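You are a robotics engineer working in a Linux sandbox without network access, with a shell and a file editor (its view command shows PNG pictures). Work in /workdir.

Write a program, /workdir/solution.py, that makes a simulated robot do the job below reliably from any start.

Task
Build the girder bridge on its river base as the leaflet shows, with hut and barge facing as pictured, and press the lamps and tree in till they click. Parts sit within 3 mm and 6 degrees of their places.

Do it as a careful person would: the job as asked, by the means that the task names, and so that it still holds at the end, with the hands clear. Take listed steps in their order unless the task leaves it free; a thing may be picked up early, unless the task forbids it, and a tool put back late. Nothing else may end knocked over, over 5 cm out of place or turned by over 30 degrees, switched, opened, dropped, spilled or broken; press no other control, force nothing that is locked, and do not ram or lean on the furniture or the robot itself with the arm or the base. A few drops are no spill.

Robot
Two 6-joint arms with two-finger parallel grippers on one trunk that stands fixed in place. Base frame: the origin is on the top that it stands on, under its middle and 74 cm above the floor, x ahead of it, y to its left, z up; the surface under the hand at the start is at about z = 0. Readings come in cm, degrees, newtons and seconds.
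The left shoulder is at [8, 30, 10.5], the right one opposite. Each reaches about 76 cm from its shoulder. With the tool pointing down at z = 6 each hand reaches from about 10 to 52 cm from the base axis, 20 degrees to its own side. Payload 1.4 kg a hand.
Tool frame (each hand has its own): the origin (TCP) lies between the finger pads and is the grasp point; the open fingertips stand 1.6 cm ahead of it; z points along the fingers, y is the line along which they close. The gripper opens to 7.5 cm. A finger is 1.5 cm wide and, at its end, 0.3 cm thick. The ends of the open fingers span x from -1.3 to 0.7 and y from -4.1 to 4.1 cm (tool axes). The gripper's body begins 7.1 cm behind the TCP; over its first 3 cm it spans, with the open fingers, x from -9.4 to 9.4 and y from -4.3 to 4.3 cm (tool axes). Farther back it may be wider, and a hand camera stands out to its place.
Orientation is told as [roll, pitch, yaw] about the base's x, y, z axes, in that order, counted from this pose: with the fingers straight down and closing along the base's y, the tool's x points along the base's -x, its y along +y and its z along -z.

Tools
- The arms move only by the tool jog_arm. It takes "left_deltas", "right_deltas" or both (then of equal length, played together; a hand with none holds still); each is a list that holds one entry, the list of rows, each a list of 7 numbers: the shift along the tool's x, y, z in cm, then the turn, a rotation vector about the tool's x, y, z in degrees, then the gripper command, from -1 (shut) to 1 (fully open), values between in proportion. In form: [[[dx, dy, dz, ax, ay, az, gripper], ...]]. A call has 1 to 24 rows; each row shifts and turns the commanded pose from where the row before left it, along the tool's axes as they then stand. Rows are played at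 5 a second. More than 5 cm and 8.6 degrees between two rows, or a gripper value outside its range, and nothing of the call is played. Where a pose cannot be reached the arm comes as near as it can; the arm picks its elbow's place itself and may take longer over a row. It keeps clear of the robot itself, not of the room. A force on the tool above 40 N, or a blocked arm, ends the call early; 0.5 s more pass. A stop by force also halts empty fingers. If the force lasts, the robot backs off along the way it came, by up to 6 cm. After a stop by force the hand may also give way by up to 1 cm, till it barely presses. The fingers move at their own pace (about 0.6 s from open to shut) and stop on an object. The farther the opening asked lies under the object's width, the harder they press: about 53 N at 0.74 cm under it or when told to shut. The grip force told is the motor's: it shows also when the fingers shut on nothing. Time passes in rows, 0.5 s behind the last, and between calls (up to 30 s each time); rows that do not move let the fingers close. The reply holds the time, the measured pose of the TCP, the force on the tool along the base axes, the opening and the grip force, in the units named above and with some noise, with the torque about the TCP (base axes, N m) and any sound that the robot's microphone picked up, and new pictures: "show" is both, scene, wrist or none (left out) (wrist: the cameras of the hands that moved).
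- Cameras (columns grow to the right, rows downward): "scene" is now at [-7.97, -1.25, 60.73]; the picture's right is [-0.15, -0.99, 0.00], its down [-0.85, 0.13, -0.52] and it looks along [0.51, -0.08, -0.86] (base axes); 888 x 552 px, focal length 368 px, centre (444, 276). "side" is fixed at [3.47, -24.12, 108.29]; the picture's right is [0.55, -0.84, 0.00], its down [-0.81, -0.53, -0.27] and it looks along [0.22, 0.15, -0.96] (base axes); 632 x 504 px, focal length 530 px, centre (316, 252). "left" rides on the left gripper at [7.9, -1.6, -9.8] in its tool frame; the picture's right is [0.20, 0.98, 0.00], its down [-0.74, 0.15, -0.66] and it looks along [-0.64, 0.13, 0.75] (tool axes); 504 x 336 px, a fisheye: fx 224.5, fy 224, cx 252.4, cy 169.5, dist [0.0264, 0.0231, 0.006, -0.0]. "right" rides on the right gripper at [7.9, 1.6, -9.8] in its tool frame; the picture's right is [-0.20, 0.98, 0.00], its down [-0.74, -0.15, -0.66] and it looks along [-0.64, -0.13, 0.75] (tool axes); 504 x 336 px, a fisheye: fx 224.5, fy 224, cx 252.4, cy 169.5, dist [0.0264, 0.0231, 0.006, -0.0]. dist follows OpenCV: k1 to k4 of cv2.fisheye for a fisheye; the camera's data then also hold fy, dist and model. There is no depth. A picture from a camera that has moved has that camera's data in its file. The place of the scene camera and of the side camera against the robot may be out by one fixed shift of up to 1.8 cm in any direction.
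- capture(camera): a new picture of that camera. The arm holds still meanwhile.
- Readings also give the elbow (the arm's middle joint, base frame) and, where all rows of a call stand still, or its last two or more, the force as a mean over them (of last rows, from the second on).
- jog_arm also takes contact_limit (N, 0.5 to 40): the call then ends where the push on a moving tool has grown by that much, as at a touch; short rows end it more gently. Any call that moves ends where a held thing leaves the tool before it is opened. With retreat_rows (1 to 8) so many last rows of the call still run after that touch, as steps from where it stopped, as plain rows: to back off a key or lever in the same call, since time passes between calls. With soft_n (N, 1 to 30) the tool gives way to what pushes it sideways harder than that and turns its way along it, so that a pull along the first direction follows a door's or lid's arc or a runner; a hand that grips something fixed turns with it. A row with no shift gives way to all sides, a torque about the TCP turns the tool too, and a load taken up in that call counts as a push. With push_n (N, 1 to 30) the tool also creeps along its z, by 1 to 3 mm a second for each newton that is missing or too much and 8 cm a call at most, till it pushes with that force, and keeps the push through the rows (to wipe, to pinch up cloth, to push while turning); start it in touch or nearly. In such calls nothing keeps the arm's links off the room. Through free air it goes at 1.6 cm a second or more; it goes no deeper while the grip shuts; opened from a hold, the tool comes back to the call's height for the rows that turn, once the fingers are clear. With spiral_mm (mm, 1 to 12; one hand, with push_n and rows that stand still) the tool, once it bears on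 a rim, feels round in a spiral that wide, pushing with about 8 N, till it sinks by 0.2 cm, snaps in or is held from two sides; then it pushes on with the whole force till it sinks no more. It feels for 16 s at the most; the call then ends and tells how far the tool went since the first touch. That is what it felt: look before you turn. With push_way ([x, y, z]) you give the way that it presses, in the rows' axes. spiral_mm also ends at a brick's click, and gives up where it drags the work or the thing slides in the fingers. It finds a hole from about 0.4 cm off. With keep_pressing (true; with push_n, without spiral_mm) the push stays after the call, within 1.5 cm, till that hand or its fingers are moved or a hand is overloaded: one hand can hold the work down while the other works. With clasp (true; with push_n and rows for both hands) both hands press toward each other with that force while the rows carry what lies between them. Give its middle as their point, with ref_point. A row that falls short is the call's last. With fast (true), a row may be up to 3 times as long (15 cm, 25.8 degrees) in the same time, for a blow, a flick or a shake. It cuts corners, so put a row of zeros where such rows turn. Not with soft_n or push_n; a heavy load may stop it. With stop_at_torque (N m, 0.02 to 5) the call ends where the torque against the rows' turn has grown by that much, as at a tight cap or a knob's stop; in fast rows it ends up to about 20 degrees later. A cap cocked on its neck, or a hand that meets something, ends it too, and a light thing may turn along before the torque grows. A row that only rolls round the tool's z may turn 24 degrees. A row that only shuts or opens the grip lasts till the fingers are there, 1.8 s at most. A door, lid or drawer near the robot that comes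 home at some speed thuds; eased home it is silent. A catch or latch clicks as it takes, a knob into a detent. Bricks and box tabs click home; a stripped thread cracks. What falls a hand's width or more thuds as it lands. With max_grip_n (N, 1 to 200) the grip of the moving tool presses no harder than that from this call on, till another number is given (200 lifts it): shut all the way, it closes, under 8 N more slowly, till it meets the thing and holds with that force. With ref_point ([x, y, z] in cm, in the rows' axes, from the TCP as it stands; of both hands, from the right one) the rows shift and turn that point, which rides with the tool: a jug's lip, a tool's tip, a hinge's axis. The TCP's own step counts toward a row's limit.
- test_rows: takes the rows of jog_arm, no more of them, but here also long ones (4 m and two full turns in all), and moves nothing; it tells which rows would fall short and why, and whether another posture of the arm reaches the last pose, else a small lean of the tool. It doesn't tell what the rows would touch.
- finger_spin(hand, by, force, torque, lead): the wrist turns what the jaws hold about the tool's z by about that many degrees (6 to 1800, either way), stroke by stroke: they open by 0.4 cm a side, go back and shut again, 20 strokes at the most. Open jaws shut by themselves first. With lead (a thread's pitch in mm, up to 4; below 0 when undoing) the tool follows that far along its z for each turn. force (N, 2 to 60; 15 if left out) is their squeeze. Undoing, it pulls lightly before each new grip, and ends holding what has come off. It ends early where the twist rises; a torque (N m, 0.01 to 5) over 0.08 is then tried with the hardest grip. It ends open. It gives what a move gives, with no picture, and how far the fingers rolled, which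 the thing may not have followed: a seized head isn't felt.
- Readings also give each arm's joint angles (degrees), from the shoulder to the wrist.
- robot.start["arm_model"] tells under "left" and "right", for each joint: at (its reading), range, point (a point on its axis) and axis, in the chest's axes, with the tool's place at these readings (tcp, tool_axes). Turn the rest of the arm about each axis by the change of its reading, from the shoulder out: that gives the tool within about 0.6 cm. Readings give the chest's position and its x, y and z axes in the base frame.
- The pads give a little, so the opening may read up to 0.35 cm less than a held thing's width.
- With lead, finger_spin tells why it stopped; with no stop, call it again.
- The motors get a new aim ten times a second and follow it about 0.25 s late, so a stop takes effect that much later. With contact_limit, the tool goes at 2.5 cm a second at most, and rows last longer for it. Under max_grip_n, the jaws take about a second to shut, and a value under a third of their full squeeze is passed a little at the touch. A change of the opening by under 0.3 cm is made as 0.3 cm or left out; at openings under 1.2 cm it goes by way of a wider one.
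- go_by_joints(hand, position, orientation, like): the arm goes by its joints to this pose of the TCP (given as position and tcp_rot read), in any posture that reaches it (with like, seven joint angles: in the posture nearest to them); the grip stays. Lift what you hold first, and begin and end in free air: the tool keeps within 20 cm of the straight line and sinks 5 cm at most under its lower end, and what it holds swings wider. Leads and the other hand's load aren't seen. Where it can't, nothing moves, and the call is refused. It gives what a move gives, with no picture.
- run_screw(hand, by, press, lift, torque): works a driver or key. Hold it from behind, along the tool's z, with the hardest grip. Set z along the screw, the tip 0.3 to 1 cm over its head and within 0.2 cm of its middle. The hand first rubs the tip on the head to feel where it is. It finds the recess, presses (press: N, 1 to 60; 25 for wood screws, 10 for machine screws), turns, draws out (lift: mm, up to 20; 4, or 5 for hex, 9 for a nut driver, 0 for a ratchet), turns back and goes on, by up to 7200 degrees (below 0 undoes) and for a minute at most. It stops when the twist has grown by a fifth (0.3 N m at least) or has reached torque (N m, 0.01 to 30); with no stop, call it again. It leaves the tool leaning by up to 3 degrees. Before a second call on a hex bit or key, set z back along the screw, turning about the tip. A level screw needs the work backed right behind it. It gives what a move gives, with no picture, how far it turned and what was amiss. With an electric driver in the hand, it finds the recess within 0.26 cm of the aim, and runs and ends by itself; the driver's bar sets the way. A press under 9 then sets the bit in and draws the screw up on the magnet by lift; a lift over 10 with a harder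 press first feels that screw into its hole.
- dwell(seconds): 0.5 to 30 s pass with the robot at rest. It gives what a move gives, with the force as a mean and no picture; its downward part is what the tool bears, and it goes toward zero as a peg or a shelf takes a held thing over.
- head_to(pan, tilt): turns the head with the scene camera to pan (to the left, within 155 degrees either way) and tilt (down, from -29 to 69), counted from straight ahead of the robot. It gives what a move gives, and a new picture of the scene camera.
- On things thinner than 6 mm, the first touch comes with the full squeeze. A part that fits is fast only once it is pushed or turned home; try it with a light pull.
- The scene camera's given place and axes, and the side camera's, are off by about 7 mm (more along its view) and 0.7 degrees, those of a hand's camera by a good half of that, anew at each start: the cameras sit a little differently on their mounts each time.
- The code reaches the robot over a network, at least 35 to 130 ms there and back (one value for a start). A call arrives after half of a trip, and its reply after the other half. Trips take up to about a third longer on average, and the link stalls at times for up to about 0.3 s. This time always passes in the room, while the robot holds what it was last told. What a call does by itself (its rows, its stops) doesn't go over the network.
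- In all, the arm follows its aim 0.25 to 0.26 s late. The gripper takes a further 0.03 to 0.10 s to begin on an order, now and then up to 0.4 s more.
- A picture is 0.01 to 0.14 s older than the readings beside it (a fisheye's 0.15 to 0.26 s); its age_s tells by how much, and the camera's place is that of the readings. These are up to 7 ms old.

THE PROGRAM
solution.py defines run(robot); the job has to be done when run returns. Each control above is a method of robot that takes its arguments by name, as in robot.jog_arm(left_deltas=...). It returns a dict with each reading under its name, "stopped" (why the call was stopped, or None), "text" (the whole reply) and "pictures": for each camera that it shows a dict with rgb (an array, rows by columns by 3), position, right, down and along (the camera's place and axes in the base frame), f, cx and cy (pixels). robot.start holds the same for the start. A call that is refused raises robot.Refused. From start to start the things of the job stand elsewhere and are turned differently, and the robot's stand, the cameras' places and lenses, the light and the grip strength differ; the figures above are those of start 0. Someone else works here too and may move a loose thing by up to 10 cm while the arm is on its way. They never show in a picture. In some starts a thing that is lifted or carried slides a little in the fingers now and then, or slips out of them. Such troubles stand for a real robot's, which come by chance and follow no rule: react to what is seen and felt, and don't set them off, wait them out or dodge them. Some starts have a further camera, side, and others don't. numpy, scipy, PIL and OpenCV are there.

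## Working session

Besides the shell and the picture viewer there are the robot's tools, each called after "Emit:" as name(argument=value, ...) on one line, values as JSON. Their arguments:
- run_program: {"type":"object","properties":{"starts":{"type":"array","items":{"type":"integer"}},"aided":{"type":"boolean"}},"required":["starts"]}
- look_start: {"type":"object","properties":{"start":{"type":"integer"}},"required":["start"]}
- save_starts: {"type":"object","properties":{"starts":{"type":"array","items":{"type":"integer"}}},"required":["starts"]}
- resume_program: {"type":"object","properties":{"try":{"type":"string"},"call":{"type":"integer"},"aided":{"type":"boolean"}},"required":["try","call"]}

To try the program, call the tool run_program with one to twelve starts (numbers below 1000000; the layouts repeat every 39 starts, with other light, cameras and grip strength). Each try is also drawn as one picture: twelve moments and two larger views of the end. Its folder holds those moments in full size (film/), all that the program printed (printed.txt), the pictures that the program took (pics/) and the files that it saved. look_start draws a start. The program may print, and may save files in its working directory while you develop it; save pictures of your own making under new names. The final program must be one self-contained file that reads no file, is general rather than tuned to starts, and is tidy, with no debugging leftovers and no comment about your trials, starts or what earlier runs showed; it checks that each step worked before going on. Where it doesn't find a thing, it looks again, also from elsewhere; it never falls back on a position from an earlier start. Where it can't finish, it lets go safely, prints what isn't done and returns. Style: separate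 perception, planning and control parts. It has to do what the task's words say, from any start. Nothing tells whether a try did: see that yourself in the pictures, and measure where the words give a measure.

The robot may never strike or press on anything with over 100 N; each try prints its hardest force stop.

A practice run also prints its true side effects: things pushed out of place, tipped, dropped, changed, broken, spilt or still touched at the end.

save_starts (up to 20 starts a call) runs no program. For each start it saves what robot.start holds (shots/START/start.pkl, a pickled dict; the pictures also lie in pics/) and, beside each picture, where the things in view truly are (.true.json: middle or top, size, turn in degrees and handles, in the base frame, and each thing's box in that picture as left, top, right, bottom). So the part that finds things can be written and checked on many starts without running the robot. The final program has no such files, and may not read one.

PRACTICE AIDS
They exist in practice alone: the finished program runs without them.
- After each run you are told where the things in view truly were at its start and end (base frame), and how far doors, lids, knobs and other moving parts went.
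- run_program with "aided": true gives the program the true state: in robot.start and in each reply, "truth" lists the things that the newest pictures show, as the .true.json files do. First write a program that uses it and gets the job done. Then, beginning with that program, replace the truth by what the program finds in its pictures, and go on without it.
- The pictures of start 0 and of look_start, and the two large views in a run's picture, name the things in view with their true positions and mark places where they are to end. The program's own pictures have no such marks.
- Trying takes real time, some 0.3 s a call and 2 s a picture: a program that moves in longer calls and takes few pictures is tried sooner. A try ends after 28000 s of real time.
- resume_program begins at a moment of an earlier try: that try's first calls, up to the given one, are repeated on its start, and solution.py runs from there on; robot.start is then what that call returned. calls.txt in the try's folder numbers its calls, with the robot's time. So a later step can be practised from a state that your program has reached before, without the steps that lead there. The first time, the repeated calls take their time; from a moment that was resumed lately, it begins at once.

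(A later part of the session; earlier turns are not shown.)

```bash
cd /workdir && cat src/c_arm.py src/c_world.py
```

```text
class Arm:
    """Kinematics of one arm, with a model of how far it truly is from what its motors tell.

    The error model is a shift and turn of the arm's foot, an offset and a sag for each joint, and a shift and
    turn of the camera on its mount. It is learned from pictures of the base and of the arm's own fingers.
    """

    UPPER, FORE, KINK, WRIST = 26.4, math.hypot(24.5, 6), math.atan2(6, 24.5), 7.4
    TOOL = np.array([4.4, 0, 16.63])
    MASSES = ((1, (0, 0, 13.2), 1.2), (2, (-3, 0, 12.2), 1.0), (3, (0, 0, 2.2), 0.45), (4, (0, 0, 0), 0.4),
              (5, (-4, 0, -10), 0.8))
    FOOT, OFFSET, SAG, MOUNT = slice(0, 6), slice(6, 12), slice(12, 18), slice(18, 24)
    USUAL = np.concatenate([[0, 0, 0, 0, -DEG, 0], np.array([0, 0.6, -0.6, 0, 0, 0]) * DEG,
                            np.array([0, 0.035, 0.09, 0.25, 0.95, 1.0]) * DEG, np.zeros(6)])
    SPREAD = np.concatenate([[1.2, 1.2, 0.3], np.array([0.3, 0.4, 0.5]) * DEG,
                             np.array([0.8, 0.5, 0.5, 2, 2.5, 2]) * DEG,
                             np.array([0.01, 0.02, 0.06, 0.1, 0.3, 1.0]) * DEG, [0.4] * 3, [0.5 * DEG] * 3])

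    def __init__(self, hand, told_mount):
        self.hand, self.side, self.told_mount = hand, 1 if hand == "left" else -1, told_mount
        self.stand, self.parked = np.eye(4), np.array([85 * self.side, 12, 70, 70, 0, 0]) * DEG
        self.joints, self.gap, self.load, self.hold = np.zeros(6), WIDEST, None, np.eye(4)
        self.foot = shift(5.98, 30 * self.side + 0.01, 10.5)
        self.low = np.array([-173 if hand == "left" else -148, -88, 30, -88, -88, -118]) * DEG
        self.high = np.array([148 if hand == "left" else 173, 118, 175, 88, 88, 118]) * DEG
        self.errors = self.USUAL.copy()
        self.sightings, self.finger_sightings = [], []
        self.covariance = np.diag(self.SPREAD ** 2)

    def told_links(self, joints):
        """The frames of the six links, the last one being the tool's, for one or many sets of joint angles."""
        q = np.moveaxis(np.asarray(joints, float), -1, 0)
        steps = (turn(2, q[0]), shift(x=2) @ turn(1, q[1]), shift(z=self.UPPER) @ turn(1, q[2]),
                 shift(-6, 0, 24.5) @ turn(1, q[3]), shift(z=self.WRIST) @ turn(0, q[4]),
                 turn(2, q[5]) @ shift(*self.TOOL))
        return np.stack(list(itertools.accumulate(steps, np.matmul, initial=self.foot))[1:], axis=-3)

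    def told_tool(self, joints):
        return self.told_links(joints)[..., 5, :, :]

    def told_joints(self, tool):
        """Inverse kinematics for one or many poses; not-a-number where the pose is too far."""
        rotation = tool[..., :3, :3]
        centre = tool[..., :3, 3] - rotation @ self.TOOL - self.foot[:3, 3]
        swing = np.arctan2(centre[..., 1], centre[..., 0])
        local = turn(2, -swing)[..., :3, :3] @ rotation
        lean = -np.arcsin(np.clip(local[..., 1, 2], -1, 1))
        pitch = np.arctan2(local[..., 0, 2], local[..., 2, 2]) % (2 * math.pi)
        rest = (turn(0, -lean) @ turn(1, -pitch))[..., :3, :3] @ local
        out = np.hypot(centre[..., 0], centre[..., 1]) - 2 - self.WRIST * np.sin(pitch)
        up = centre[..., 2] - self.WRIST * np.cos(pitch)
        cosine = (out ** 2 + up ** 2 - self.UPPER ** 2 - self.FORE ** 2) / (2 * self.UPPER * self.FORE)
        elbow = np.arccos(np.where(np.abs(cosine) < 1, cosine, np.nan))
        shoulder = np.arctan2(out, up) - np.arctan2(self.FORE * np.sin(elbow), self.UPPER + self.FORE * cosine)
        return np.stack([swing, shoulder, elbow + self.KINK, pitch - shoulder - elbow - self.KINK, lean,
                         np.arctan2(rest[..., 1, 0], rest[..., 0, 0])], axis=-1)

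    def _slack(self, joints, errors):
        """True minus told joint angles."""
        links = self.told_links(joints)
        torque, weight, moment = np.zeros(np.shape(joints)), 0.0, 0.0
        for number, place, mass in self.MASSES[::-1]:
            link = links[..., number, :3, :]
            weight, moment = weight + 0.098 * mass, moment + 0.098 * mass * (link @ (*place, 1))
            lever, axis = moment - weight * link[..., 3], link[..., (2, 1, 1, 1, 0, 2)[number]]
            torque[..., number] = lever[..., 0] * axis[..., 1] - lever[..., 1] * axis[..., 0]
        return errors[self.OFFSET] + errors[self.SAG] * torque

    def _stand(self, errors):
        return self.stand @ self.foot @ twist(errors[self.FOOT]) @ inverse(self.foot)

    def links(self, joints, errors=None):
        """Where the links truly are at these told joint angles."""
        errors = self.errors if errors is None else errors
        return self._stand(errors) @ self.told_links(joints + self._slack(joints, errors))

    @property
    def tool(self):
        return self.links(self.joints)[5]

    def frames(self, joints, gap):
        """The poses of the links, the camera, the two fingers and the load for many sets of joint angles."""
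        links = self.links(joints)
        riders = links[:, 5:] @ np.array([self.mount, np.eye(4), np.eye(4), self.hold])
        riders[:, 1:3, :3, 3] += riders[:, 1:3, :3, 1] * np.reshape(gap, (-1, 1, 1)) * [[0.5], [-0.5]]
        return np.concatenate([links, riders], axis=1)

    def bodies(self, joints=None):
        return list(zip(ARM_SHAPES, self.frames(np.array([self.joints if joints is None else joints]), self.gap)[0]))

    def joints_for(self, tool):
        """The told joint angles at which the tool truly has this pose."""
        true = self.told_joints(inverse(self._stand(self.errors)) @ tool)
        return true - self._slack(true - self.errors[self.OFFSET], self.errors)

    def leeway(self, joints):
        """The angle left to the nearest joint limit."""
        return np.nan_to_num(np.minimum(joints - self.low, self.high - joints).min(axis=-1), nan=-1.0)

    @property
    def mount(self):
        return self.told_mount @ twist(self.errors[self.MOUNT])

    def _camera(self, joints, errors):
        return self.links(joints, errors)[..., 5, :, :] @ self.told_mount @ twist(errors[self.MOUNT])

    def _camera_slopes(self, joints):
        """The camera poses, and how they move in their own axes with each error."""
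        poses = self._camera(joints, self.errors)
        moved = [small_twist(inverse(poses) @ self._camera(joints, self.errors + step)) / 1e-5
                 for step in np.eye(len(self.errors)) * 1e-5]
        return poses, np.stack(moved, axis=-1)

    def camera_doubt(self):
        """The covariance of the camera's present pose in its own axes."""
        slopes = self._camera_slopes(self.joints)[1]
        return slopes @ self.covariance @ slopes.T + doubt_of(0.05, 0.1)

    def learn_camera(self, seen_pose, information):
        """Takes in where a picture shows the camera to be; information is in the camera's axes."""
        weight = np.linalg.inv(np.linalg.inv(information / 2 + np.eye(6) * 1e-3) + doubt_of(0.04, 0.06))
        self.sightings = [old for old in self.sightings if np.abs(old[0] - self.joints).max() > 4 * DEG]
        self.sightings.append((self.joints, seen_pose, weight))
        self._solve()

    def learn_mount(self, seen_mount, information):
        """Takes in where a picture shows the camera to sit against the fingers."""
        weight = np.linalg.inv(np.linalg.inv(information / 4 + np.eye(6) * 1e-3) + doubt_of(0.06, 0.15))
        self.finger_sightings.append((untwist(inverse(self.told_mount) @ seen_mount), weight))
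        self._solve()

    def _solve(self):
        """Robust least squares over all sightings."""
        for _ in range(6):
            terms = [(np.eye(24)[self.MOUNT], seen - self.errors[self.MOUNT], weight)
                     for seen, weight in self.finger_sightings]
            if self.sightings:
                joints, seen, weights = (np.array(column) for column in zip(*self.sightings))
                poses, slopes = self._camera_slopes(joints)
                terms += zip(slopes, small_twist(inverse(poses) @ seen), weights)
            information, pull = np.diag(self.SPREAD ** -2), (self.USUAL - self.errors) / self.SPREAD ** 2
            for slopes, miss, weight in terms:
                weighted = slopes.T @ weight / math.sqrt(1 + miss @ weight @ miss / 12)
                information, pull = information + weighted @ slopes, pull + weighted @ miss
            self.covariance = np.linalg.inv(information)
            step = self.covariance @ pull
            self.errors = self.errors + step
            if step @ pull < 0.3:
                break


class Part:
    """A part that has been found: slack is how far off its pose may be, seat where it has been built in."""

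    def __init__(self, kind, pose, slack):
        self.kind, self.pose, self.slack, self.seat = kind, pose, slack, None

    @property
    def centre(self):
        return apply(self.pose, self.kind.shape.centre)


class World:
    """All that is known of the room. Until the parts are found, the air just above the table counts as taken."""

    UNKNOWN = casing((300, 300, (0, 10)))

    def __init__(self, arms):
        self.arms, self.parts, self.unknown = arms, [], [(self.UNKNOWN, np.eye(4))]
        self.stand = np.eye(4)

    def fixtures(self):
        return BENCH + [(shape, self.stand @ pose) for shape, pose in STAND]

    def bodies(self, without=()):
        """Everything that shows in pictures, but for the given arms, parts and shapes."""
        return ([body for arm in self.arms if arm not in without for body in arm.bodies() if body[0] not in without]
                + [(part.kind.shape, part.pose) for part in self.parts if part not in without]
                + [body for body in self.fixtures() if body[0] not in without])

    def obstacles(self, without=(), parked=False):
        """Everything that an arm can run into, as (shape, pose, padding), with the arms as they are or parked."""
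        return ([(*body, 0.0) for body in self.fixtures() + self.unknown if body[0] not in without]
                + [(*body, 0.5) for arm in self.arms if arm not in without
                   for body in arm.bodies(arm.parked if parked else None)]
                + [(part.kind.shape, part.pose, part.slack) for part in self.parts if part not in without])

    def loose(self, kind=None):
        return [part for part in self.parts if part.seat is None and kind in (None, part.kind)]

    def seated(self, seat):
        return next((part for part in self.parts if part.seat is seat), None)

    def vacant(self, slot, but_for=None):
        return all(distance(part.pose[:3, 3], slot[:3, 3]) > 1.8 for part in self.parts if part is not but_for)

    def missing(self):
        """The kinds of which fewer have been found than the bridge needs."""
        return [kind for kind in KINDS
                if sum(part.kind is kind for part in self.parts) < sum(seat.kind is kind for seat in SEATS)]
```

```bash
cd /workdir && cat src/d_view.py src/e_track.py
```

```text
# ======================================================================================================
# Perception
# ======================================================================================================

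class View:
    """One picture with its lens and the pose from which it was taken."""

    OPPONENT = np.array([[0.58, 0.58, 0.58], [1.2, -1.2, 0.0], [0.7, 0.7, -1.4]], np.float32)

    def __init__(self, picture):
        self.rgb = np.asarray(picture["rgb"], np.uint8)
        self.size = np.array(self.rgb.shape[1::-1])
        self.focal = np.array([picture["f"], picture.get("fy", picture["f"])], float)
        self.middle = np.array([picture["cx"], picture["cy"]], float) - 0.5
        self.fisheye = picture.get("model") == "fisheye"
        self.angles = np.linspace(0, 1.5, 1500)
        if self.fisheye:
            self.radii = self.angles * np.polyval([*picture["dist"][3::-1], 1], self.angles ** 2)
        else:
            self.radii = np.tan(self.angles)
        left, _, right = np.linalg.svd(np.array([picture["right"], picture["down"], picture["along"]], float).T)
        self.pose, self.doubt = frame(left @ right, picture["position"]), doubt_of(1.2, 0.8)
        self.kit, self.anchored = np.eye(4), False

    @property
    def eye(self):
        return self.pose[:3, 3]

    def project(self, points):
        local = (points - self.eye) @ self.pose[:3, :3]
        off_axis = np.hypot(local[..., 0], local[..., 1]) + 1e-9
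        radius = np.interp(np.arctan2(off_axis, local[..., 2]), self.angles, self.radii)
        return local[..., :2] * (radius / off_axis)[..., None] * self.focal + self.middle

    def rays(self, pixels):
        flat = (pixels - self.middle) / self.focal
        radius = np.hypot(flat[..., 0], flat[..., 1]) + 1e-9
        angle = np.interp(radius, self.radii, self.angles)
        local = np.concatenate([flat * (np.sin(angle) / radius)[..., None], np.cos(angle)[..., None]], axis=-1)
        return local @ self.pose[:3, :3].T

    def covers(self, pixels, margin=3.0):
        inside = np.all((pixels > margin) & (pixels < self.size - 1 - margin), axis=-1)
        if self.fisheye:
            inside &= np.linalg.norm(pixels - self.middle, axis=-1) < self.size[0] / 2 - margin
        return inside

    def sample(self, pixels, blur=0.0):
        image = self.rgb.astype(np.float32)
        if blur > 0:
            image = cv2.GaussianBlur(image, (0, 0), blur)
        return cv2.remap(image, pixels.astype(np.float32), None, cv2.INTER_CUBIC, borderMode=cv2.BORDER_REPLICATE)


def shade(paint, upward):
    """The colour that a paint is expected to have on a face of that slope."""
    light = np.clip(upward, 0, 1)[..., None] ** 0.8
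    return COLOURS[paint, 0] * light + COLOURS[paint, 1] * (1 - light)


class Edges:
    """The visible edges of one body in one view, and how well the picture matches each at offsets across it."""

    TAPS, REACH = 10, 16
    SMOOTH = cv2.getGaussianKernel(7, 1.35).T.astype(np.float32)

    def __init__(self, view, shape, pose, others, coarseness=1.0, most=420):
        self.step = 0.5 * coarseness
        bodies = shape.bodies(pose) + others
        self.members = len(bodies) - len(others)
        local, along = self._spread(view, shape, pose, bodies, coarseness, most)
        self.count = len(local)
        if not self.count:
            return
        pixels = view.project(apply(pose, local))
        tangent = unit(view.project(apply(pose, local + 0.01 * along)) - pixels)
        normal = np.stack([-tangent[:, 1], tangent[:, 0]], axis=1)
        expected, usable = self._expect(view, bodies, pixels, normal)
        self.count = int(usable.sum())
        if not self.count:
            return
        self.source, self.share = self.source[usable], self.share[usable]
        local, self.pixels, self.normal = local[usable], pixels[usable], normal[usable]
        self.match = self._compare(view, expected[usable], tangent[usable], coarseness)
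        moved = view.project(apply(pose, local[:, None] + 0.01 * np.eye(3))) - self.pixels[:, None]
        slope = np.einsum("nij,nj->ni", moved, self.normal) / 0.01
        self.jacobian = np.hstack([slope, np.cross(local, slope)])
        self.weight = 1 / (1 + np.bincount(self.source)[self.source] / 14)

    def _spread(self, view, shape, pose, bodies, coarseness, most):
        """Points evenly spread over the edges that the camera can see."""
        sight = apply(inverse(pose), view.eye) - shape.edges.mean(axis=1)
        facing = np.einsum("nij,nj->ni", shape.edge_normals, sight) >= 0
        sharp = np.einsum("ni,ni->n", shape.edge_normals[:, 0], shape.edge_normals[:, 1]) < 0.8
        along = shape.edges[:, 1] - shape.edges[:, 0]
        length = np.linalg.norm(np.cross(along, sight), axis=1) / np.sum(sight ** 2, axis=1) * view.focal[0]
        length = np.minimum(length, 900) * (facing.any(axis=1) & (sharp | ~facing.all(axis=1)))
        counts = np.floor(length / (3.0 * coarseness) + 0.4).astype(int)
        source = np.repeat(np.arange(len(counts)), counts)
        share = (np.arange(len(source)) - (np.cumsum(counts) - counts)[source] + 0.5) / counts[source]
        local = shape.edges[source, 0] + share[:, None] * along[source]
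        points = apply(pose, local)
        keep = np.flatnonzero(view.covers(view.project(points), 3 * coarseness))
        sight = points[keep] - view.eye
        distance = np.linalg.norm(sight, axis=1)
        keep = keep[cast(bodies, view.eye, sight / distance[:, None])[0] * (distance - 0.03) < 1]
        if len(keep) > most:
            keep = keep[np.linspace(0, len(keep) - 1, most).astype(int)]
        self.source, self.share = source[keep], share[keep]
        return local[keep], unit(along[source[keep]])

    def _expect(self, view, bodies, pixels, normal):
        """The colour steps that the body's own edges should make along a short line across each point."""
        across = (np.arange(self.TAPS) - (self.TAPS - 1) / 2) * self.step
        rays = view.rays(pixels[:, None] + across[:, None] * normal[:, None]).reshape(-1, 3)
        nearness, owner, paint, facing = cast(bodies, view.eye, rays)
        nearness, owner, paint, upward = (a.reshape(-1, self.TAPS) for a in (nearness, owner, paint, facing[:, 2]))
        own = (owner >= 0) & (owner < self.members)
        steps = np.diff(shade(paint, upward) @ View.OPPONENT.T, axis=1)
        distance = 1 / (nearness + 1e-6) - 0.25 * own
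        steps *= np.where(distance[:, 1:] < distance[:, :-1], own[:, 1:], own[:, :-1])[..., None]
        usable = np.linalg.norm(steps[:, self.TAPS // 2 - 1], axis=1) > 22
        padded = np.pad(steps, ((0, 0), (1, 1), (0, 0))).astype(np.float32)
        return cv2.filter2D(padded, -1, self.SMOOTH, borderType=cv2.BORDER_CONSTANT), usable

    def _compare(self, view, expected, tangent, coarseness):
        width = expected.shape[1]
        half = self.REACH + (width + 1) // 2
        across = (np.arange(2 * half) - half + 0.5) * self.step
        lines = self.pixels[:, None] + across[:, None] * self.normal[:, None]
        sideways = np.array([-1.0, 0, 1.0])[:, None, None, None] * coarseness * tangent[:, None]
        colours = view.sample((lines + sideways).reshape(-1, 2 * half, 2), 0.55 * math.sqrt(coarseness ** 2 - 1))
        steps = np.diff(colours.reshape(3, -1, 2 * half, 3).mean(axis=0) @ View.OPPONENT.T, axis=1)
        taper = np.hanning(width + 4)[2:-2].astype(np.float32)
        windows = np.lib.stride_tricks.sliding_window_view
        product = np.einsum("nocw,nwc->no", windows(steps, width, axis=1), expected * taper[:, None])
        seen = windows(np.sum(steps ** 2, axis=2), width, axis=1) @ taper
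        wanted = (np.sum(expected ** 2, axis=2) @ taper)[:, None]
        return np.maximum(product / np.sqrt(wanted * (seen + 25 + 0.05 * wanted)), 0) ** 2

    def score(self, twists, blur):
        """How well the picture agrees with each of many small moves of the body."""
        table = cv2.GaussianBlur(self.match, (0, 1), blur) * (1 + blur / 2.5) ** 0.8 if blur else self.match
        table = np.pad(table, ((0, 0), (1, 1)), constant_values=0.1)
        offsets = (twists @ self.jacobian.T / self.step + self.REACH + 1.5).astype(int)
        return table.ravel()[np.clip(offsets, 0, table.shape[1] - 1) + np.arange(self.count) * table.shape[1]] @ self.weight

    def peaks(self, move):
        """For each point: the offset in pixels of the nearest matching edge, and how far it is to be trusted."""
        aim = self.jacobian @ move / self.step + self.REACH
        before, here, after = self.match[:, :-2], self.match[:, 1:-1], self.match[:, 2:]
        bend = np.minimum(before + after - 2 * here, -1e-6)
        place = np.arange(1, 2 * self.REACH) + np.clip((before - after) / (2 * bend), -1, 1)
        trust = ((here >= before) & (here > after)) * here / (1 + ((place - aim[:, None]) / 1.8) ** 2) ** 2
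        rows, best = np.arange(self.count), trust.argmax(axis=1)
        return (place[rows, best] - self.REACH) * self.step, trust[rows, best]


class Fit:
    """A body's pose fitted to its edges in some views, starting from a guess and that guess's covariance.

    sights are (view, other bodies) pairs. The result has pose, information (what the pictures alone tell,
    in the body's axes), covariance, quality (0 to 1) and support (the number of edge points).
    """

    PIXEL_NOISE = 0.5

    def __init__(self, shape, guess, doubt, sights, levels=(1.0, 1.0), start=None, most=420):
        self.pose = guess if start is None else start
        self.information, self.covariance, self.quality, self.support = np.zeros((6, 6)), doubt, 0.0, 0
        self.pull = np.zeros(6)
        stiffness = np.linalg.inv(doubt)
        for number, level in enumerate(levels):
            found = [Edges(view, shape, self.pose, others, level, most) for view, others in sights]
            self.edges = [edges for edges in found if edges.count]
            self.support = sum(edges.count for edges in self.edges)
            if self.support < 6:
                self.quality = 0.0
                continue
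            home = untwist(inverse(self.pose) @ guess)
            searching = number == 0 or level != levels[number - 1]
            move = self._search(home, doubt * 0.3 ** number, stiffness) if searching else np.zeros(6)
            self.pose = self.pose @ twist(self._settle(move, home, stiffness))

    def _search(self, home, doubt, stiffness):
        """A narrowing random search for the move that suits the pictures best."""
        mean, spread = np.zeros(6), doubt
        for blur in (3.0, 2.2, 1.5, 1.0, 0.6):
            moves = mean + RANDOM.standard_normal((260, 6)) @ np.linalg.cholesky(spread).T
            moves[0], moves[1] = mean, 0
            scores = sum(edges.score(moves, blur) for edges in self.edges)
            scores -= 0.25 * np.sum((moves - home) @ stiffness * (moves - home), axis=1)
            best = moves[np.argsort(-scores)[:16]]
            mean = best[:5].mean(axis=0)
            spread = (best - mean).T @ (best - mean) / len(best) + 0.02 * spread
        return best[0]

    def _settle(self, move, home, stiffness):
        """Robust least squares on the nearest matching edges."""
        for _ in range(5):
            information, pull, agreement, total = np.zeros((6, 6)), np.zeros(6), 0.0, 0.0
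            for edges in self.edges:
                offsets, trust = edges.peaks(move)
                weighted = edges.jacobian.T * (trust * edges.weight / (2 * edges.step * self.PIXEL_NOISE) ** 2)
                information, pull = information + weighted @ edges.jacobian, pull + weighted @ offsets
                agreement, total = agreement + trust @ edges.weight, total + edges.weight.sum()
            self.covariance = np.linalg.inv(information + stiffness)
            move = self.covariance @ (pull + stiffness @ home)
        self.information, self.pull, self.quality = information, pull - information @ move, agreement / total
        return move


LANDMARKS = Group([(shape, np.eye(4)) for shape in (BASE, RACKS, BOARD)])


def carried(doubt, pose, into):
    """A covariance given in the axes of one pose, in the axes of another."""
    carry = adjoint(inverse(into) @ pose)
    return carry @ doubt @ carry.T


def blur_levels(view, doubt, pose, radius):
    """The scales, coarse to fine, at which edges must be sought for a body whose pose has this covariance."""
    reach = math.sqrt(np.trace(doubt[:3, :3]) + radius ** 2 * np.trace(doubt[3:, 3:]) / 3)
    pixels = reach / np.linalg.norm(pose[:3, 3] - view.eye) * view.focal[0]
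    return (5, 3, 1.7, 1, 1) if pixels > 11 else (3, 1.7, 1, 1) if pixels > 6 else (1.7, 1, 1)


def fit_landmarks(world, view):
    """Fits base, racks and board; the result is the identity if the view's pose is right. None if they don't show."""
    sights = [(view, world.bodies([shape for shape, _ in LANDMARKS.members]))]
    rough = math.sqrt(np.trace(view.doubt[3:, 3:]) + np.trace(view.doubt[:3, :3]) / 600) * view.focal[0] > 3.5
    fits = [Fit(LANDMARKS, np.eye(4), carried(2 * view.doubt, view.pose, np.eye(4)), sights,
                (5, 3, 1.7, 1, 1) if rough else (2, 1, 1), most=520) for _ in range(3 if rough else 1)]
    best = max(fits, key=lambda fit: fit.quality)
    return best if best.quality > (0.38 if view.fisheye else 0.3) and best.support > 120 else None


def wrist_view(world, arm, picture):
    """The view for a picture of a hand's camera. The picture also improves the model of the arm's errors."""
    view = View(picture)
    if not arm.finger_sightings:
        arm.told_mount = inverse(arm.told_tool(arm.joints)) @ view.pose
    arm.joints = arm.told_joints(view.pose @ inverse(arm.told_mount))
    view.pose, view.doubt = arm.tool @ arm.mount, arm.camera_doubt()
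    if arm.load:
        arm.load.pose = arm.tool @ arm.hold
    elif len(arm.finger_sightings) < 10:
        fingers = Group([(shape, inverse(arm.tool) @ pose) for shape, pose in arm.bodies() if shape in FINGERS])
        doubt = carried(2 * arm.covariance[Arm.MOUNT, Arm.MOUNT] + doubt_of(0.05, 0.1), view.pose, arm.tool)
        fit = Fit(fingers, arm.tool, doubt, [(view, world.bodies(FINGERS))], (4, 2, 1, 1))
        if fit.quality > 0.45:
            seen = inverse(fit.pose) @ view.pose
            arm.learn_mount(seen, adjoint(seen).T @ fit.information @ adjoint(seen))
            view.pose, view.doubt = arm.tool @ arm.mount, arm.camera_doubt()
    fit = fit_landmarks(world, view)
    if fit:
        seen = inverse(fit.pose) @ view.pose
        arm.learn_camera(seen, adjoint(seen).T @ fit.information @ adjoint(seen))
        view.pose, view.doubt = arm.tool @ arm.mount, carried(2 * fit.covariance, np.eye(4), seen)
        view.kit, view.anchored = view.pose @ inverse(seen), True
    return view


def refit_resting(world, part, view, slide=0.4, spin=5.0):
    """Measures a part that lies or stands near its known pose anew. Tells whether it was seen."""
    guess = view.kit @ part.pose
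    level = any(abs(guess[2, :3] @ (rest @ twin)[2, :3]) > 0.9995 for rest in part.kind.rests
                for twin in part.kind.symmetries) and not part.kind.round
    rise, tip = (0.08, 1.0) if level else (0.2, 3.0)
    doubt = carried(doubt_of((slide, slide, rise), (tip, tip, spin)), shift(*part.centre), guess)
    fit = fit_part(world, part, view, guess, doubt + carried(view.doubt, view.pose, guess))
    if fit.quality > 0.36:
        part.pose, part.slack = fit.pose, min(part.slack, 0.2)
    return fit.quality > 0.36


def fit_part(kind, guess, doubt, view, others, tries=1, most=420):
    if kind.round:
        doubt = doubt * np.outer(*[(1, 1, 1, 1, 1, 0.01)] * 2)
    levels = blur_levels(view, doubt, guess, kind.shape.radius)
    fits = [Fit(kind.shape, guess, doubt, [(view, others)], levels, most=most) for _ in range(tries)]
    return max(fits, key=lambda fit: fit.quality)


def refit_held(world, arm, view):
    """Measures how the part sits in the fingers, searching widely if it has slid. Tells whether it was seen."""
    guess, best = arm.tool @ arm.hold, None
    for slide, swing, tries in ((0.12, 2.5, 1), (0.45, 10, 3)):
        doubt = carried(doubt_of((slide, 0.06, slide), (1, swing, 1)), arm.tool @ shift(*FINGERTIP), guess)
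        fit = fit_part(world, arm.load, view, guess, doubt, tries)
        if best is None or fit.quality > best.quality + 0.04:
            best = fit
        if best.quality > 0.48:
            break
    if best.quality > 0.3:
        arm.load.pose, arm.hold = best.pose, inverse(arm.tool) @ best.pose
    return best.quality > 0.3


def seat_offset(world, seat, view):
    """How the seat, or the parts that carry it, lie against the plan in this view."""
    hosts = [world.seated(host) for host in seat.hosts]
    if not hosts:
        return view.kit
    guess = view.kit @ seat.pose
    carriers = Group([(host.kind.shape, inverse(seat.pose) @ host.pose) for host in hosts])
    doubt = carried(view.doubt, view.pose, guess) + doubt_of((0.07, 0.07, 0.03), (0.2, 0.2, 0.8))
    fit = Fit(carriers, guess, doubt, [(view, world.bodies(hosts))], (1.5, 1, 1))
    return fit.pose @ inverse(seat.pose) if fit.quality > 0.36 and fit.support > 40 else view.kit
```

```bash
cd /workdir && cat src/f_find.py src/h_rig.py
```

```text
def tones(rgb):
    """Colours as lightness and two tints, on a scale on which brighter or tinted light is a mere offset."""
    return (np.log(np.maximum(rgb, 0) + 40) @ (View.OPPONENT.T * (1, 1.6, 1.6))).astype(np.float32)


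def detail(image):
    """A picture in tones without its finest grain and most of its slow changes of lightness, which may be shadows."""
    fine, coarse = (cv2.GaussianBlur(image, (size, size), 0, borderType=cv2.BORDER_CONSTANT) for size in (3, 13))
    return fine - coarse * np.float32([0.75, 0, 0])


def grid(rows, columns, depth):
    return np.stack(np.broadcast_arrays(rows[:, None], columns, depth), axis=-1).astype(float)


def find_kit(view):
    """The kit's rough pose in the frame of the view's pose, from the colours of river, banks and board; or None."""
    plan, above = grid(np.arange(-20, 10), np.arange(-30, 31), BASE_TOP), 900 * UP
    _, _, paint, normal = cast(BENCH[:3], above, unit(plan - above).reshape(-1, 3))
    wanted = tones(shade(paint, normal[:, 2])).reshape(plan.shape) * np.float32([0.2, 1, 1])
    ground, matches = grid(np.arange(-30, 110), np.arange(-110, 111), BASE_TOP), []
    for yaw in np.arange(-60, 61, 2) * DEG:
        seen = tones(view.sample(view.project(apply(turn(2, yaw), ground)), 1.0)) * np.float32([0.2, 1, 1])
        _, score, _, (column, row) = cv2.minMaxLoc(cv2.matchTemplate(seen, wanted, cv2.TM_CCOEFF_NORMED))
        matches.append((score, turn(2, yaw) @ shift(*ground[row, column] - plan[0, 0])))
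    score, pose = max(matches, key=lambda match: match[0])
    return pose if score > 0.5 else None


class Patch:
    """How a picture differs from the bare bench, on the rays through a grid of points.

    Only rays that end on plainly coloured ground count; weight is zero for the others.
    """

    SCALE, PLAY = 3.5, 10

    def __init__(self, world, view, points, without=()):
        self.view, self.points = view, points
        bodies, pixels = world.bodies(without), view.project(points)
        _, owner, paint, normal = cast(bodies, view.eye, unit(points - view.eye).reshape(-1, 3))
        ground = np.array([shape in (TABLE, BOARD, BASE, RACKS) for shape, _ in bodies] + [False])[owner]
        paint = np.where(ground & (normal[:, 2] > 0.9), paint, 0).reshape(points.shape[:2]).astype(np.uint8)
        even = cv2.morphologyEx(paint, cv2.MORPH_GRADIENT, np.ones((3, 3))) == 0
        self.weight = (even & (paint > 0) & view.covers(pixels)).astype(np.float32)
        spacing = np.median(np.linalg.norm(np.diff(pixels, axis=1), axis=2))
        excess = tones(view.sample(pixels, 0.35 * spacing))
        for number in np.unique(paint[self.weight > 0]):
            nominal = tones(COLOURS[number, 0])
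            excess[paint == number] -= np.median([*excess[(paint == number) & (self.weight > 0)], *[nominal] * 9], axis=0)
        self.excess = detail(excess * self.weight[..., None]) * self.weight[..., None]
        self.ground = COLOURS[np.where(paint > 0, paint, PAINT["table"]), 0]

    @classmethod
    def around(cls, world, view, spot, without=()):
        steps = np.arange(-36, 37) / cls.SCALE
        return cls(world, view, apply(facing(view.eye, spot), grid(steps, steps, 0)), without)

    def likeness(self, kind, pose):
        """How much of what the patch shows a part in this pose accounts for, and how closely (up to 1)."""
        image = portrait(kind, pose, self.view.eye, self.points)
        wanted, outline = pattern(image, self.ground), cv2.dilate(image[..., 3], np.ones((7, 7)))
        size = math.sqrt(np.vdot(np.sum(wanted ** 2, axis=2), 0.6 * self.weight + 0.4) + 1)
        amount = np.vdot(wanted, self.excess) / size
        seen = np.vdot(np.sum(self.excess ** 2, axis=2), outline)
        return amount, amount / math.sqrt(max(seen, 0.3 * size ** 2))

    def guesses(self, kind, count=4):
        """The likeliest poses of a kind of part near the middle of the patch: score, kind, turn, point on the ray."""
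        middle = len(self.points) // 2
        sight = self.points[middle, middle] - self.view.eye
        elevation = round(math.asin(-unit(sight)[2]) / DEG / 10) * 10 * DEG
        poses, images = gallery(kind, elevation, 27 if np.linalg.norm(sight) < 50 else 75)
        ground = self.ground[middle - 8:middle + 9, middle - 8:middle + 9].mean(axis=(0, 1))
        wanted = unit([pattern(image.astype(np.float32), ground).ravel() for image in images]).astype(np.float32)
        crop = slice(middle - images.shape[1] // 2 - self.PLAY, middle + images.shape[1] // 2 + self.PLAY + 1)
        windows = np.lib.stride_tricks.sliding_window_view(self.excess[crop, crop], (*images.shape[1:3], 3))
        scores = wanted @ windows.reshape(-1, wanted.shape[1]).T
        rows, columns = np.array(np.unravel_index(scores.argmax(axis=1), windows.shape[:2])) + middle - self.PLAY
        return [(scores[n].max(), kind, turn(2, math.atan2(sight[1], sight[0])) @ poses[n], self.points[rows[n], columns[n]])
                for n in distinct(kind, poses, np.argsort(-scores.max(axis=1))[:30])[:count]]


def distinct(kind, poses, order):
    """Those of the numbered poses that are not turned much like one that comes before them."""
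    ranked = poses[order]
    alike = angle_between((ranked[:, None] @ kind.symmetries)[:, None], ranked[:, None]).min(axis=2) < 20 * DEG
    return order[~np.tril(alike, -1).any(axis=1)]


def facing(eye, spot):
    """A frame at the spot that looks away from the eye, with x down and y level."""
    sight = unit(spot - eye)
    return shift(*spot) @ turn(2, math.atan2(sight[1], sight[0])) @ turn(1, math.acos(sight[2]))


def portrait(kind, pose, eye, points):
    """A part's colour, times the share of each pixel that it covers, and that share."""
    fine = cv2.resize(points, None, fx=2, fy=2)
    _, owner, paint, normal = cast([(kind.shape, pose)], eye, unit(fine - eye).reshape(-1, 3))
    image = np.column_stack([shade(paint, normal[:, 2]), np.ones(len(paint))]) * (owner == 0)[:, None]
    return cv2.resize(image.reshape(*fine.shape[:2], 4).astype(np.float32), points.shape[1::-1])


def pattern(image, ground):
    """What a portrait would add to a patch with this ground."""
    return detail(tones(image[..., :3] + (1 - image[..., 3:]) * ground) - tones(ground))


@functools.lru_cache(50)
def gallery(kind, elevation, remoteness):
    """Portraits of a kind of part in all its resting poses, seen along x from above."""
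    half = int(kind.shape.radius * Patch.SCALE) + 3
    steps, eye = np.arange(-half, half + 1) / Patch.SCALE, apply(turn(1, elevation), (-remoteness, 0, 0))
    points, poses = apply(facing(eye, np.zeros(3)), grid(steps, steps, 0)), []
    for rest in kind.rests:
        turns = len(kind.symmetries) if abs(rest[2, 2]) > 0.99 else 1
        poses += list(turn(2, np.arange(0, 360 / turns, 15) * DEG) @ frame(rest[:3, :3]) @ shift(*-kind.shape.centre))
    return np.array(poses), np.array([portrait(kind, pose, eye, points) for pose in poses], np.float16)


def landed(kind, pose, eye, point):
    """The resting pose of a part that is turned like this and whose centre lies on the ray through a point."""
    for height in (BASE_TOP, BOARD_TOP, 0):
        rise = height + apply(pose, kind.shape.centre)[2] - apply(pose, kind.shape.points)[:, 2].min()
        centre = eye + (point - eye) * (rise - eye[2]) / (point[2] - eye[2])
        if ground_height(*centre[:2]) >= height:
            break
    pose = kind.settled(shift(*centre - apply(pose, kind.shape.centre)) @ pose)
    centre = apply(pose, kind.shape.centre)
    return shift(*eye + (point - eye) * (centre[2] - eye[2]) / (point[2] - eye[2]) - centre) @ pose


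def odd_spots(world, view):
    """Places, the most striking first, where the picture shows something that is not known."""
    rows, columns = np.arange(TABLE.low[0] + 2, 26, 0.4), np.arange(CABLES_Y - 10, TABLE.high[1], 0.4)
    patch = Patch(world, view, grid(rows, columns, 1.5))
    strength = cv2.GaussianBlur(np.minimum(np.linalg.norm(patch.excess, axis=2), 0.4) ** 2, (0, 0), 4.5)
    peaks = (strength == cv2.dilate(strength, np.ones((11, 11)))) & (strength > 0.008)
    return patch.points[peaks][np.argsort(-strength[peaks])]


class Sighting:
    """A guess at a resting part, fitted to a picture. trust is how true it looks, score how much it explains."""

    def __init__(self, patch, bodies, kind, guess, freedom=1.0):
        view = patch.view
        doubt = carried(doubt_of((0.35, 0.35, 0.15), (3.5, 3.5, 6)), shift(*apply(guess, kind.shape.centre)), guess)
        fit = fit_part(kind, guess, doubt * freedom ** 2, view, bodies, most=160)
        amount, likeness = patch.likeness(kind, fit.pose)
        self.kind, self.pose, self.quality, self.likeness = kind, fit.pose, fit.quality, likeness
        self.trust = math.sqrt(fit.quality * max(likeness, 0)) * min(fit.support / 30, 1) * (1 if guess[2, 2] > 0.8 else 0.9)
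        self.score = amount * self.trust


def identify(world, view, spot, kinds, without=()):
    """Sightings of what may lie at a spot, the best first."""
    patch, bodies = Patch.around(world, view, spot, without), world.bodies(without)
    guesses = sorted((guess for kind in kinds for guess in patch.guesses(kind)), key=lambda guess: -guess[0])
    sightings = [Sighting(patch, bodies, kind, landed(kind, pose, view.eye, point))
                 for score, kind, pose, point in guesses[:7] if score > max(0.75 * guesses[0][0], 2)]
    return sorted(sightings, key=lambda sighting: -sighting.score)


def discover(world, view, farthest, known_clutter=()):
    """Adds to the world those of the missing parts that a picture shows, in the racks or anywhere else."""
    def adopt(sightings):
        best = max(sightings, key=lambda sighting: sighting.score, default=None)
        if best and best.trust > 0.3:
            world.parts.append(Part(best.kind, best.pose, 1.0))
            world.parts[-1].sighting = best

    for slots, kinds in ((RACK_SLOTS, GIRDERS), (HOLDER_HOLES, (LAMP, TREE))):
        for slot in sorted(slots, key=lambda slot: distance(slot[:3, 3], view.eye)):
            wanted = set(kinds) & set(world.missing())
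            if wanted and world.vacant(slot) and distance(slot[:3, 3], view.eye) < farthest:
                patch = Patch.around(world, view, slot[:3, 3])
                adopt(Sighting(patch, world.bodies(), kind, slot, 0.4) for kind in wanted)
    tried, wanted = list(known_clutter), world.missing()
    while wanted:
        spot = next((spot for spot in odd_spots(world, view) if distance(spot, view.eye) < farthest
                     and all(distance(spot, other) > 1.5 for other in tried)), None)
        if spot is None:
            break
        tried.append(spot)
        adopt(identify(world, view, spot, wanted))


# ======================================================================================================
# Control
# ======================================================================================================

class Setback(Exception):
    """A step has not gone as planned, so the builder has to look and plan again."""


def told_tool(reply, hand):
    roll, pitch, yaw = np.array(reply[f"{hand}_tcp_rot"]) * DEG
    return shift(*reply[f"{hand}_position"]) @ turn(2, yaw) @ turn(1, pitch) @ turn(0, roll) @ turn(1, math.pi)


class Rig:
    """Moves the robot, and keeps the world's arms in step with its readings."""

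    def __init__(self, robot):
        self.robot = robot
        self.world = World([Arm(hand, inverse(told_tool(robot.start, hand)) @ View(robot.start["pictures"][hand]).pose)
                            for hand in HANDS])
        self.openings = dict.fromkeys(self.world.arms, WIDEST)
        self.read(robot.start)

    def read(self, reply):
        self.reply = reply
        for arm in self.world.arms:
            arm.joints, arm.gap = arm.told_joints(told_tool(reply, arm.hand)), reply[f"{arm.hand}_finger_gap"]
            if arm.load:
                arm.load.pose = arm.tool @ arm.hold

    def force(self, arm):
        """The force on the tool, in the kit's axes."""
        force = self.reply.get(f"{arm.hand}_mean force", self.reply[f"{arm.hand}_ft_force"])
        return arm.stand[:3, :3] @ force

    def play(self, arm, joints=(), still=0, **options):
        """Passes through the joint angles, one row each, and rests for some rows. Tells why it stopped, if it did."""
        poses = arm.told_tool(np.vstack([arm.joints, *joints]))
        steps = [untwist(step) for step in inverse(poses[:-1]) @ poses[1:]] + [np.zeros(6)] * still
        rows = [[*step[:3].tolist(), *(step[3:] / DEG).tolist(), 2 * float(self.openings[arm]) / WIDEST - 1]
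                for step in steps]
        for start in range(0, len(rows), 24):
            self.read(self.robot.jog_arm(**{f"{arm.hand}_deltas": [rows[start:start + 24]]}, **options))
            if self.reply["stopped"]:
                break
        return self.reply["stopped"]

    def grip(self, arm, opening):
        if abs(opening - self.openings[arm]) > 0.05:
            self.openings[arm] = opening
            self.play(arm, still=2)

    def slide(self, arm, *tools, pace=1.0, still=2, **options):
        """Takes the tool through some poses on straight lines, at so many cm a row."""
        poses = [arm.tool]
        for tool in tools:
            start, step = poses[-1], untwist(inverse(poses[-1]) @ tool)
            rows = math.ceil(max(np.linalg.norm(step[:3]) / pace, np.linalg.norm(step[3:]) / (4 * DEG), 1))
            poses += [start @ twist(step * row / rows) for row in range(1, rows + 1)]
        joints = arm.joints_for(np.array(poses))
        joints = joints[1:] + arm.joints - joints[0]
        if arm.leeway(joints).min() < -3 * DEG:
            raise Setback("a pose is out of reach")
        return self.play(arm, np.clip(joints, arm.low, arm.high), still, **options)

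    def reach(self, arm, *tools, tolerance=0.12, **options):
        """Slides, and then makes up for what the soft joints have left of the way."""
        stopped = self.slide(arm, *tools, **options)
        for _ in range(2):
            if not stopped and np.linalg.norm((arm.tool - tools[-1])[:3, 3]) > tolerance:
                stopped = self.slide(arm, tools[-1], **options)
        return stopped

    def travel(self, arm, goal):
        """Takes the arm to some joint angles on a free way."""
        path = plan_path(self.world, arm, goal, max(arm.gap, self.openings[arm])) if arm.leeway(goal) > 0 else None
        if path is None:
            raise Setback("there is no free way")
        for number, joints in enumerate(path[1:], 2):
            poses = arm.told_tool(np.linspace(arm.joints, joints, 12))
            effort = max(joint_distance(arm.joints, joints) / 6, angle_between(poses[1:], poses[:-1]).max() / DEG)
            rows = int(effort + 2 * effort ** 0.5 + 1)
            shares = (1 - np.cos(np.linspace(0, math.pi, rows + 1)[1:, None])) / 2
            stopped = self.play(arm, arm.joints + shares * (joints - arm.joints), 2 * (number == len(path)), fast=True)
            if stopped:
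                raise Setback(stopped)

    def park(self, arm):
        if joint_distance(arm.joints, arm.parked) > 3:
            self.travel(arm, arm.parked)

    def make_way(self, arm):
        for other in self.world.arms:
            if other is not arm:
                self.park(other)

    def look(self, arm):
        return wrist_view(self.world, arm, self.robot.capture(camera=arm.hand)["pictures"][arm.hand])
```

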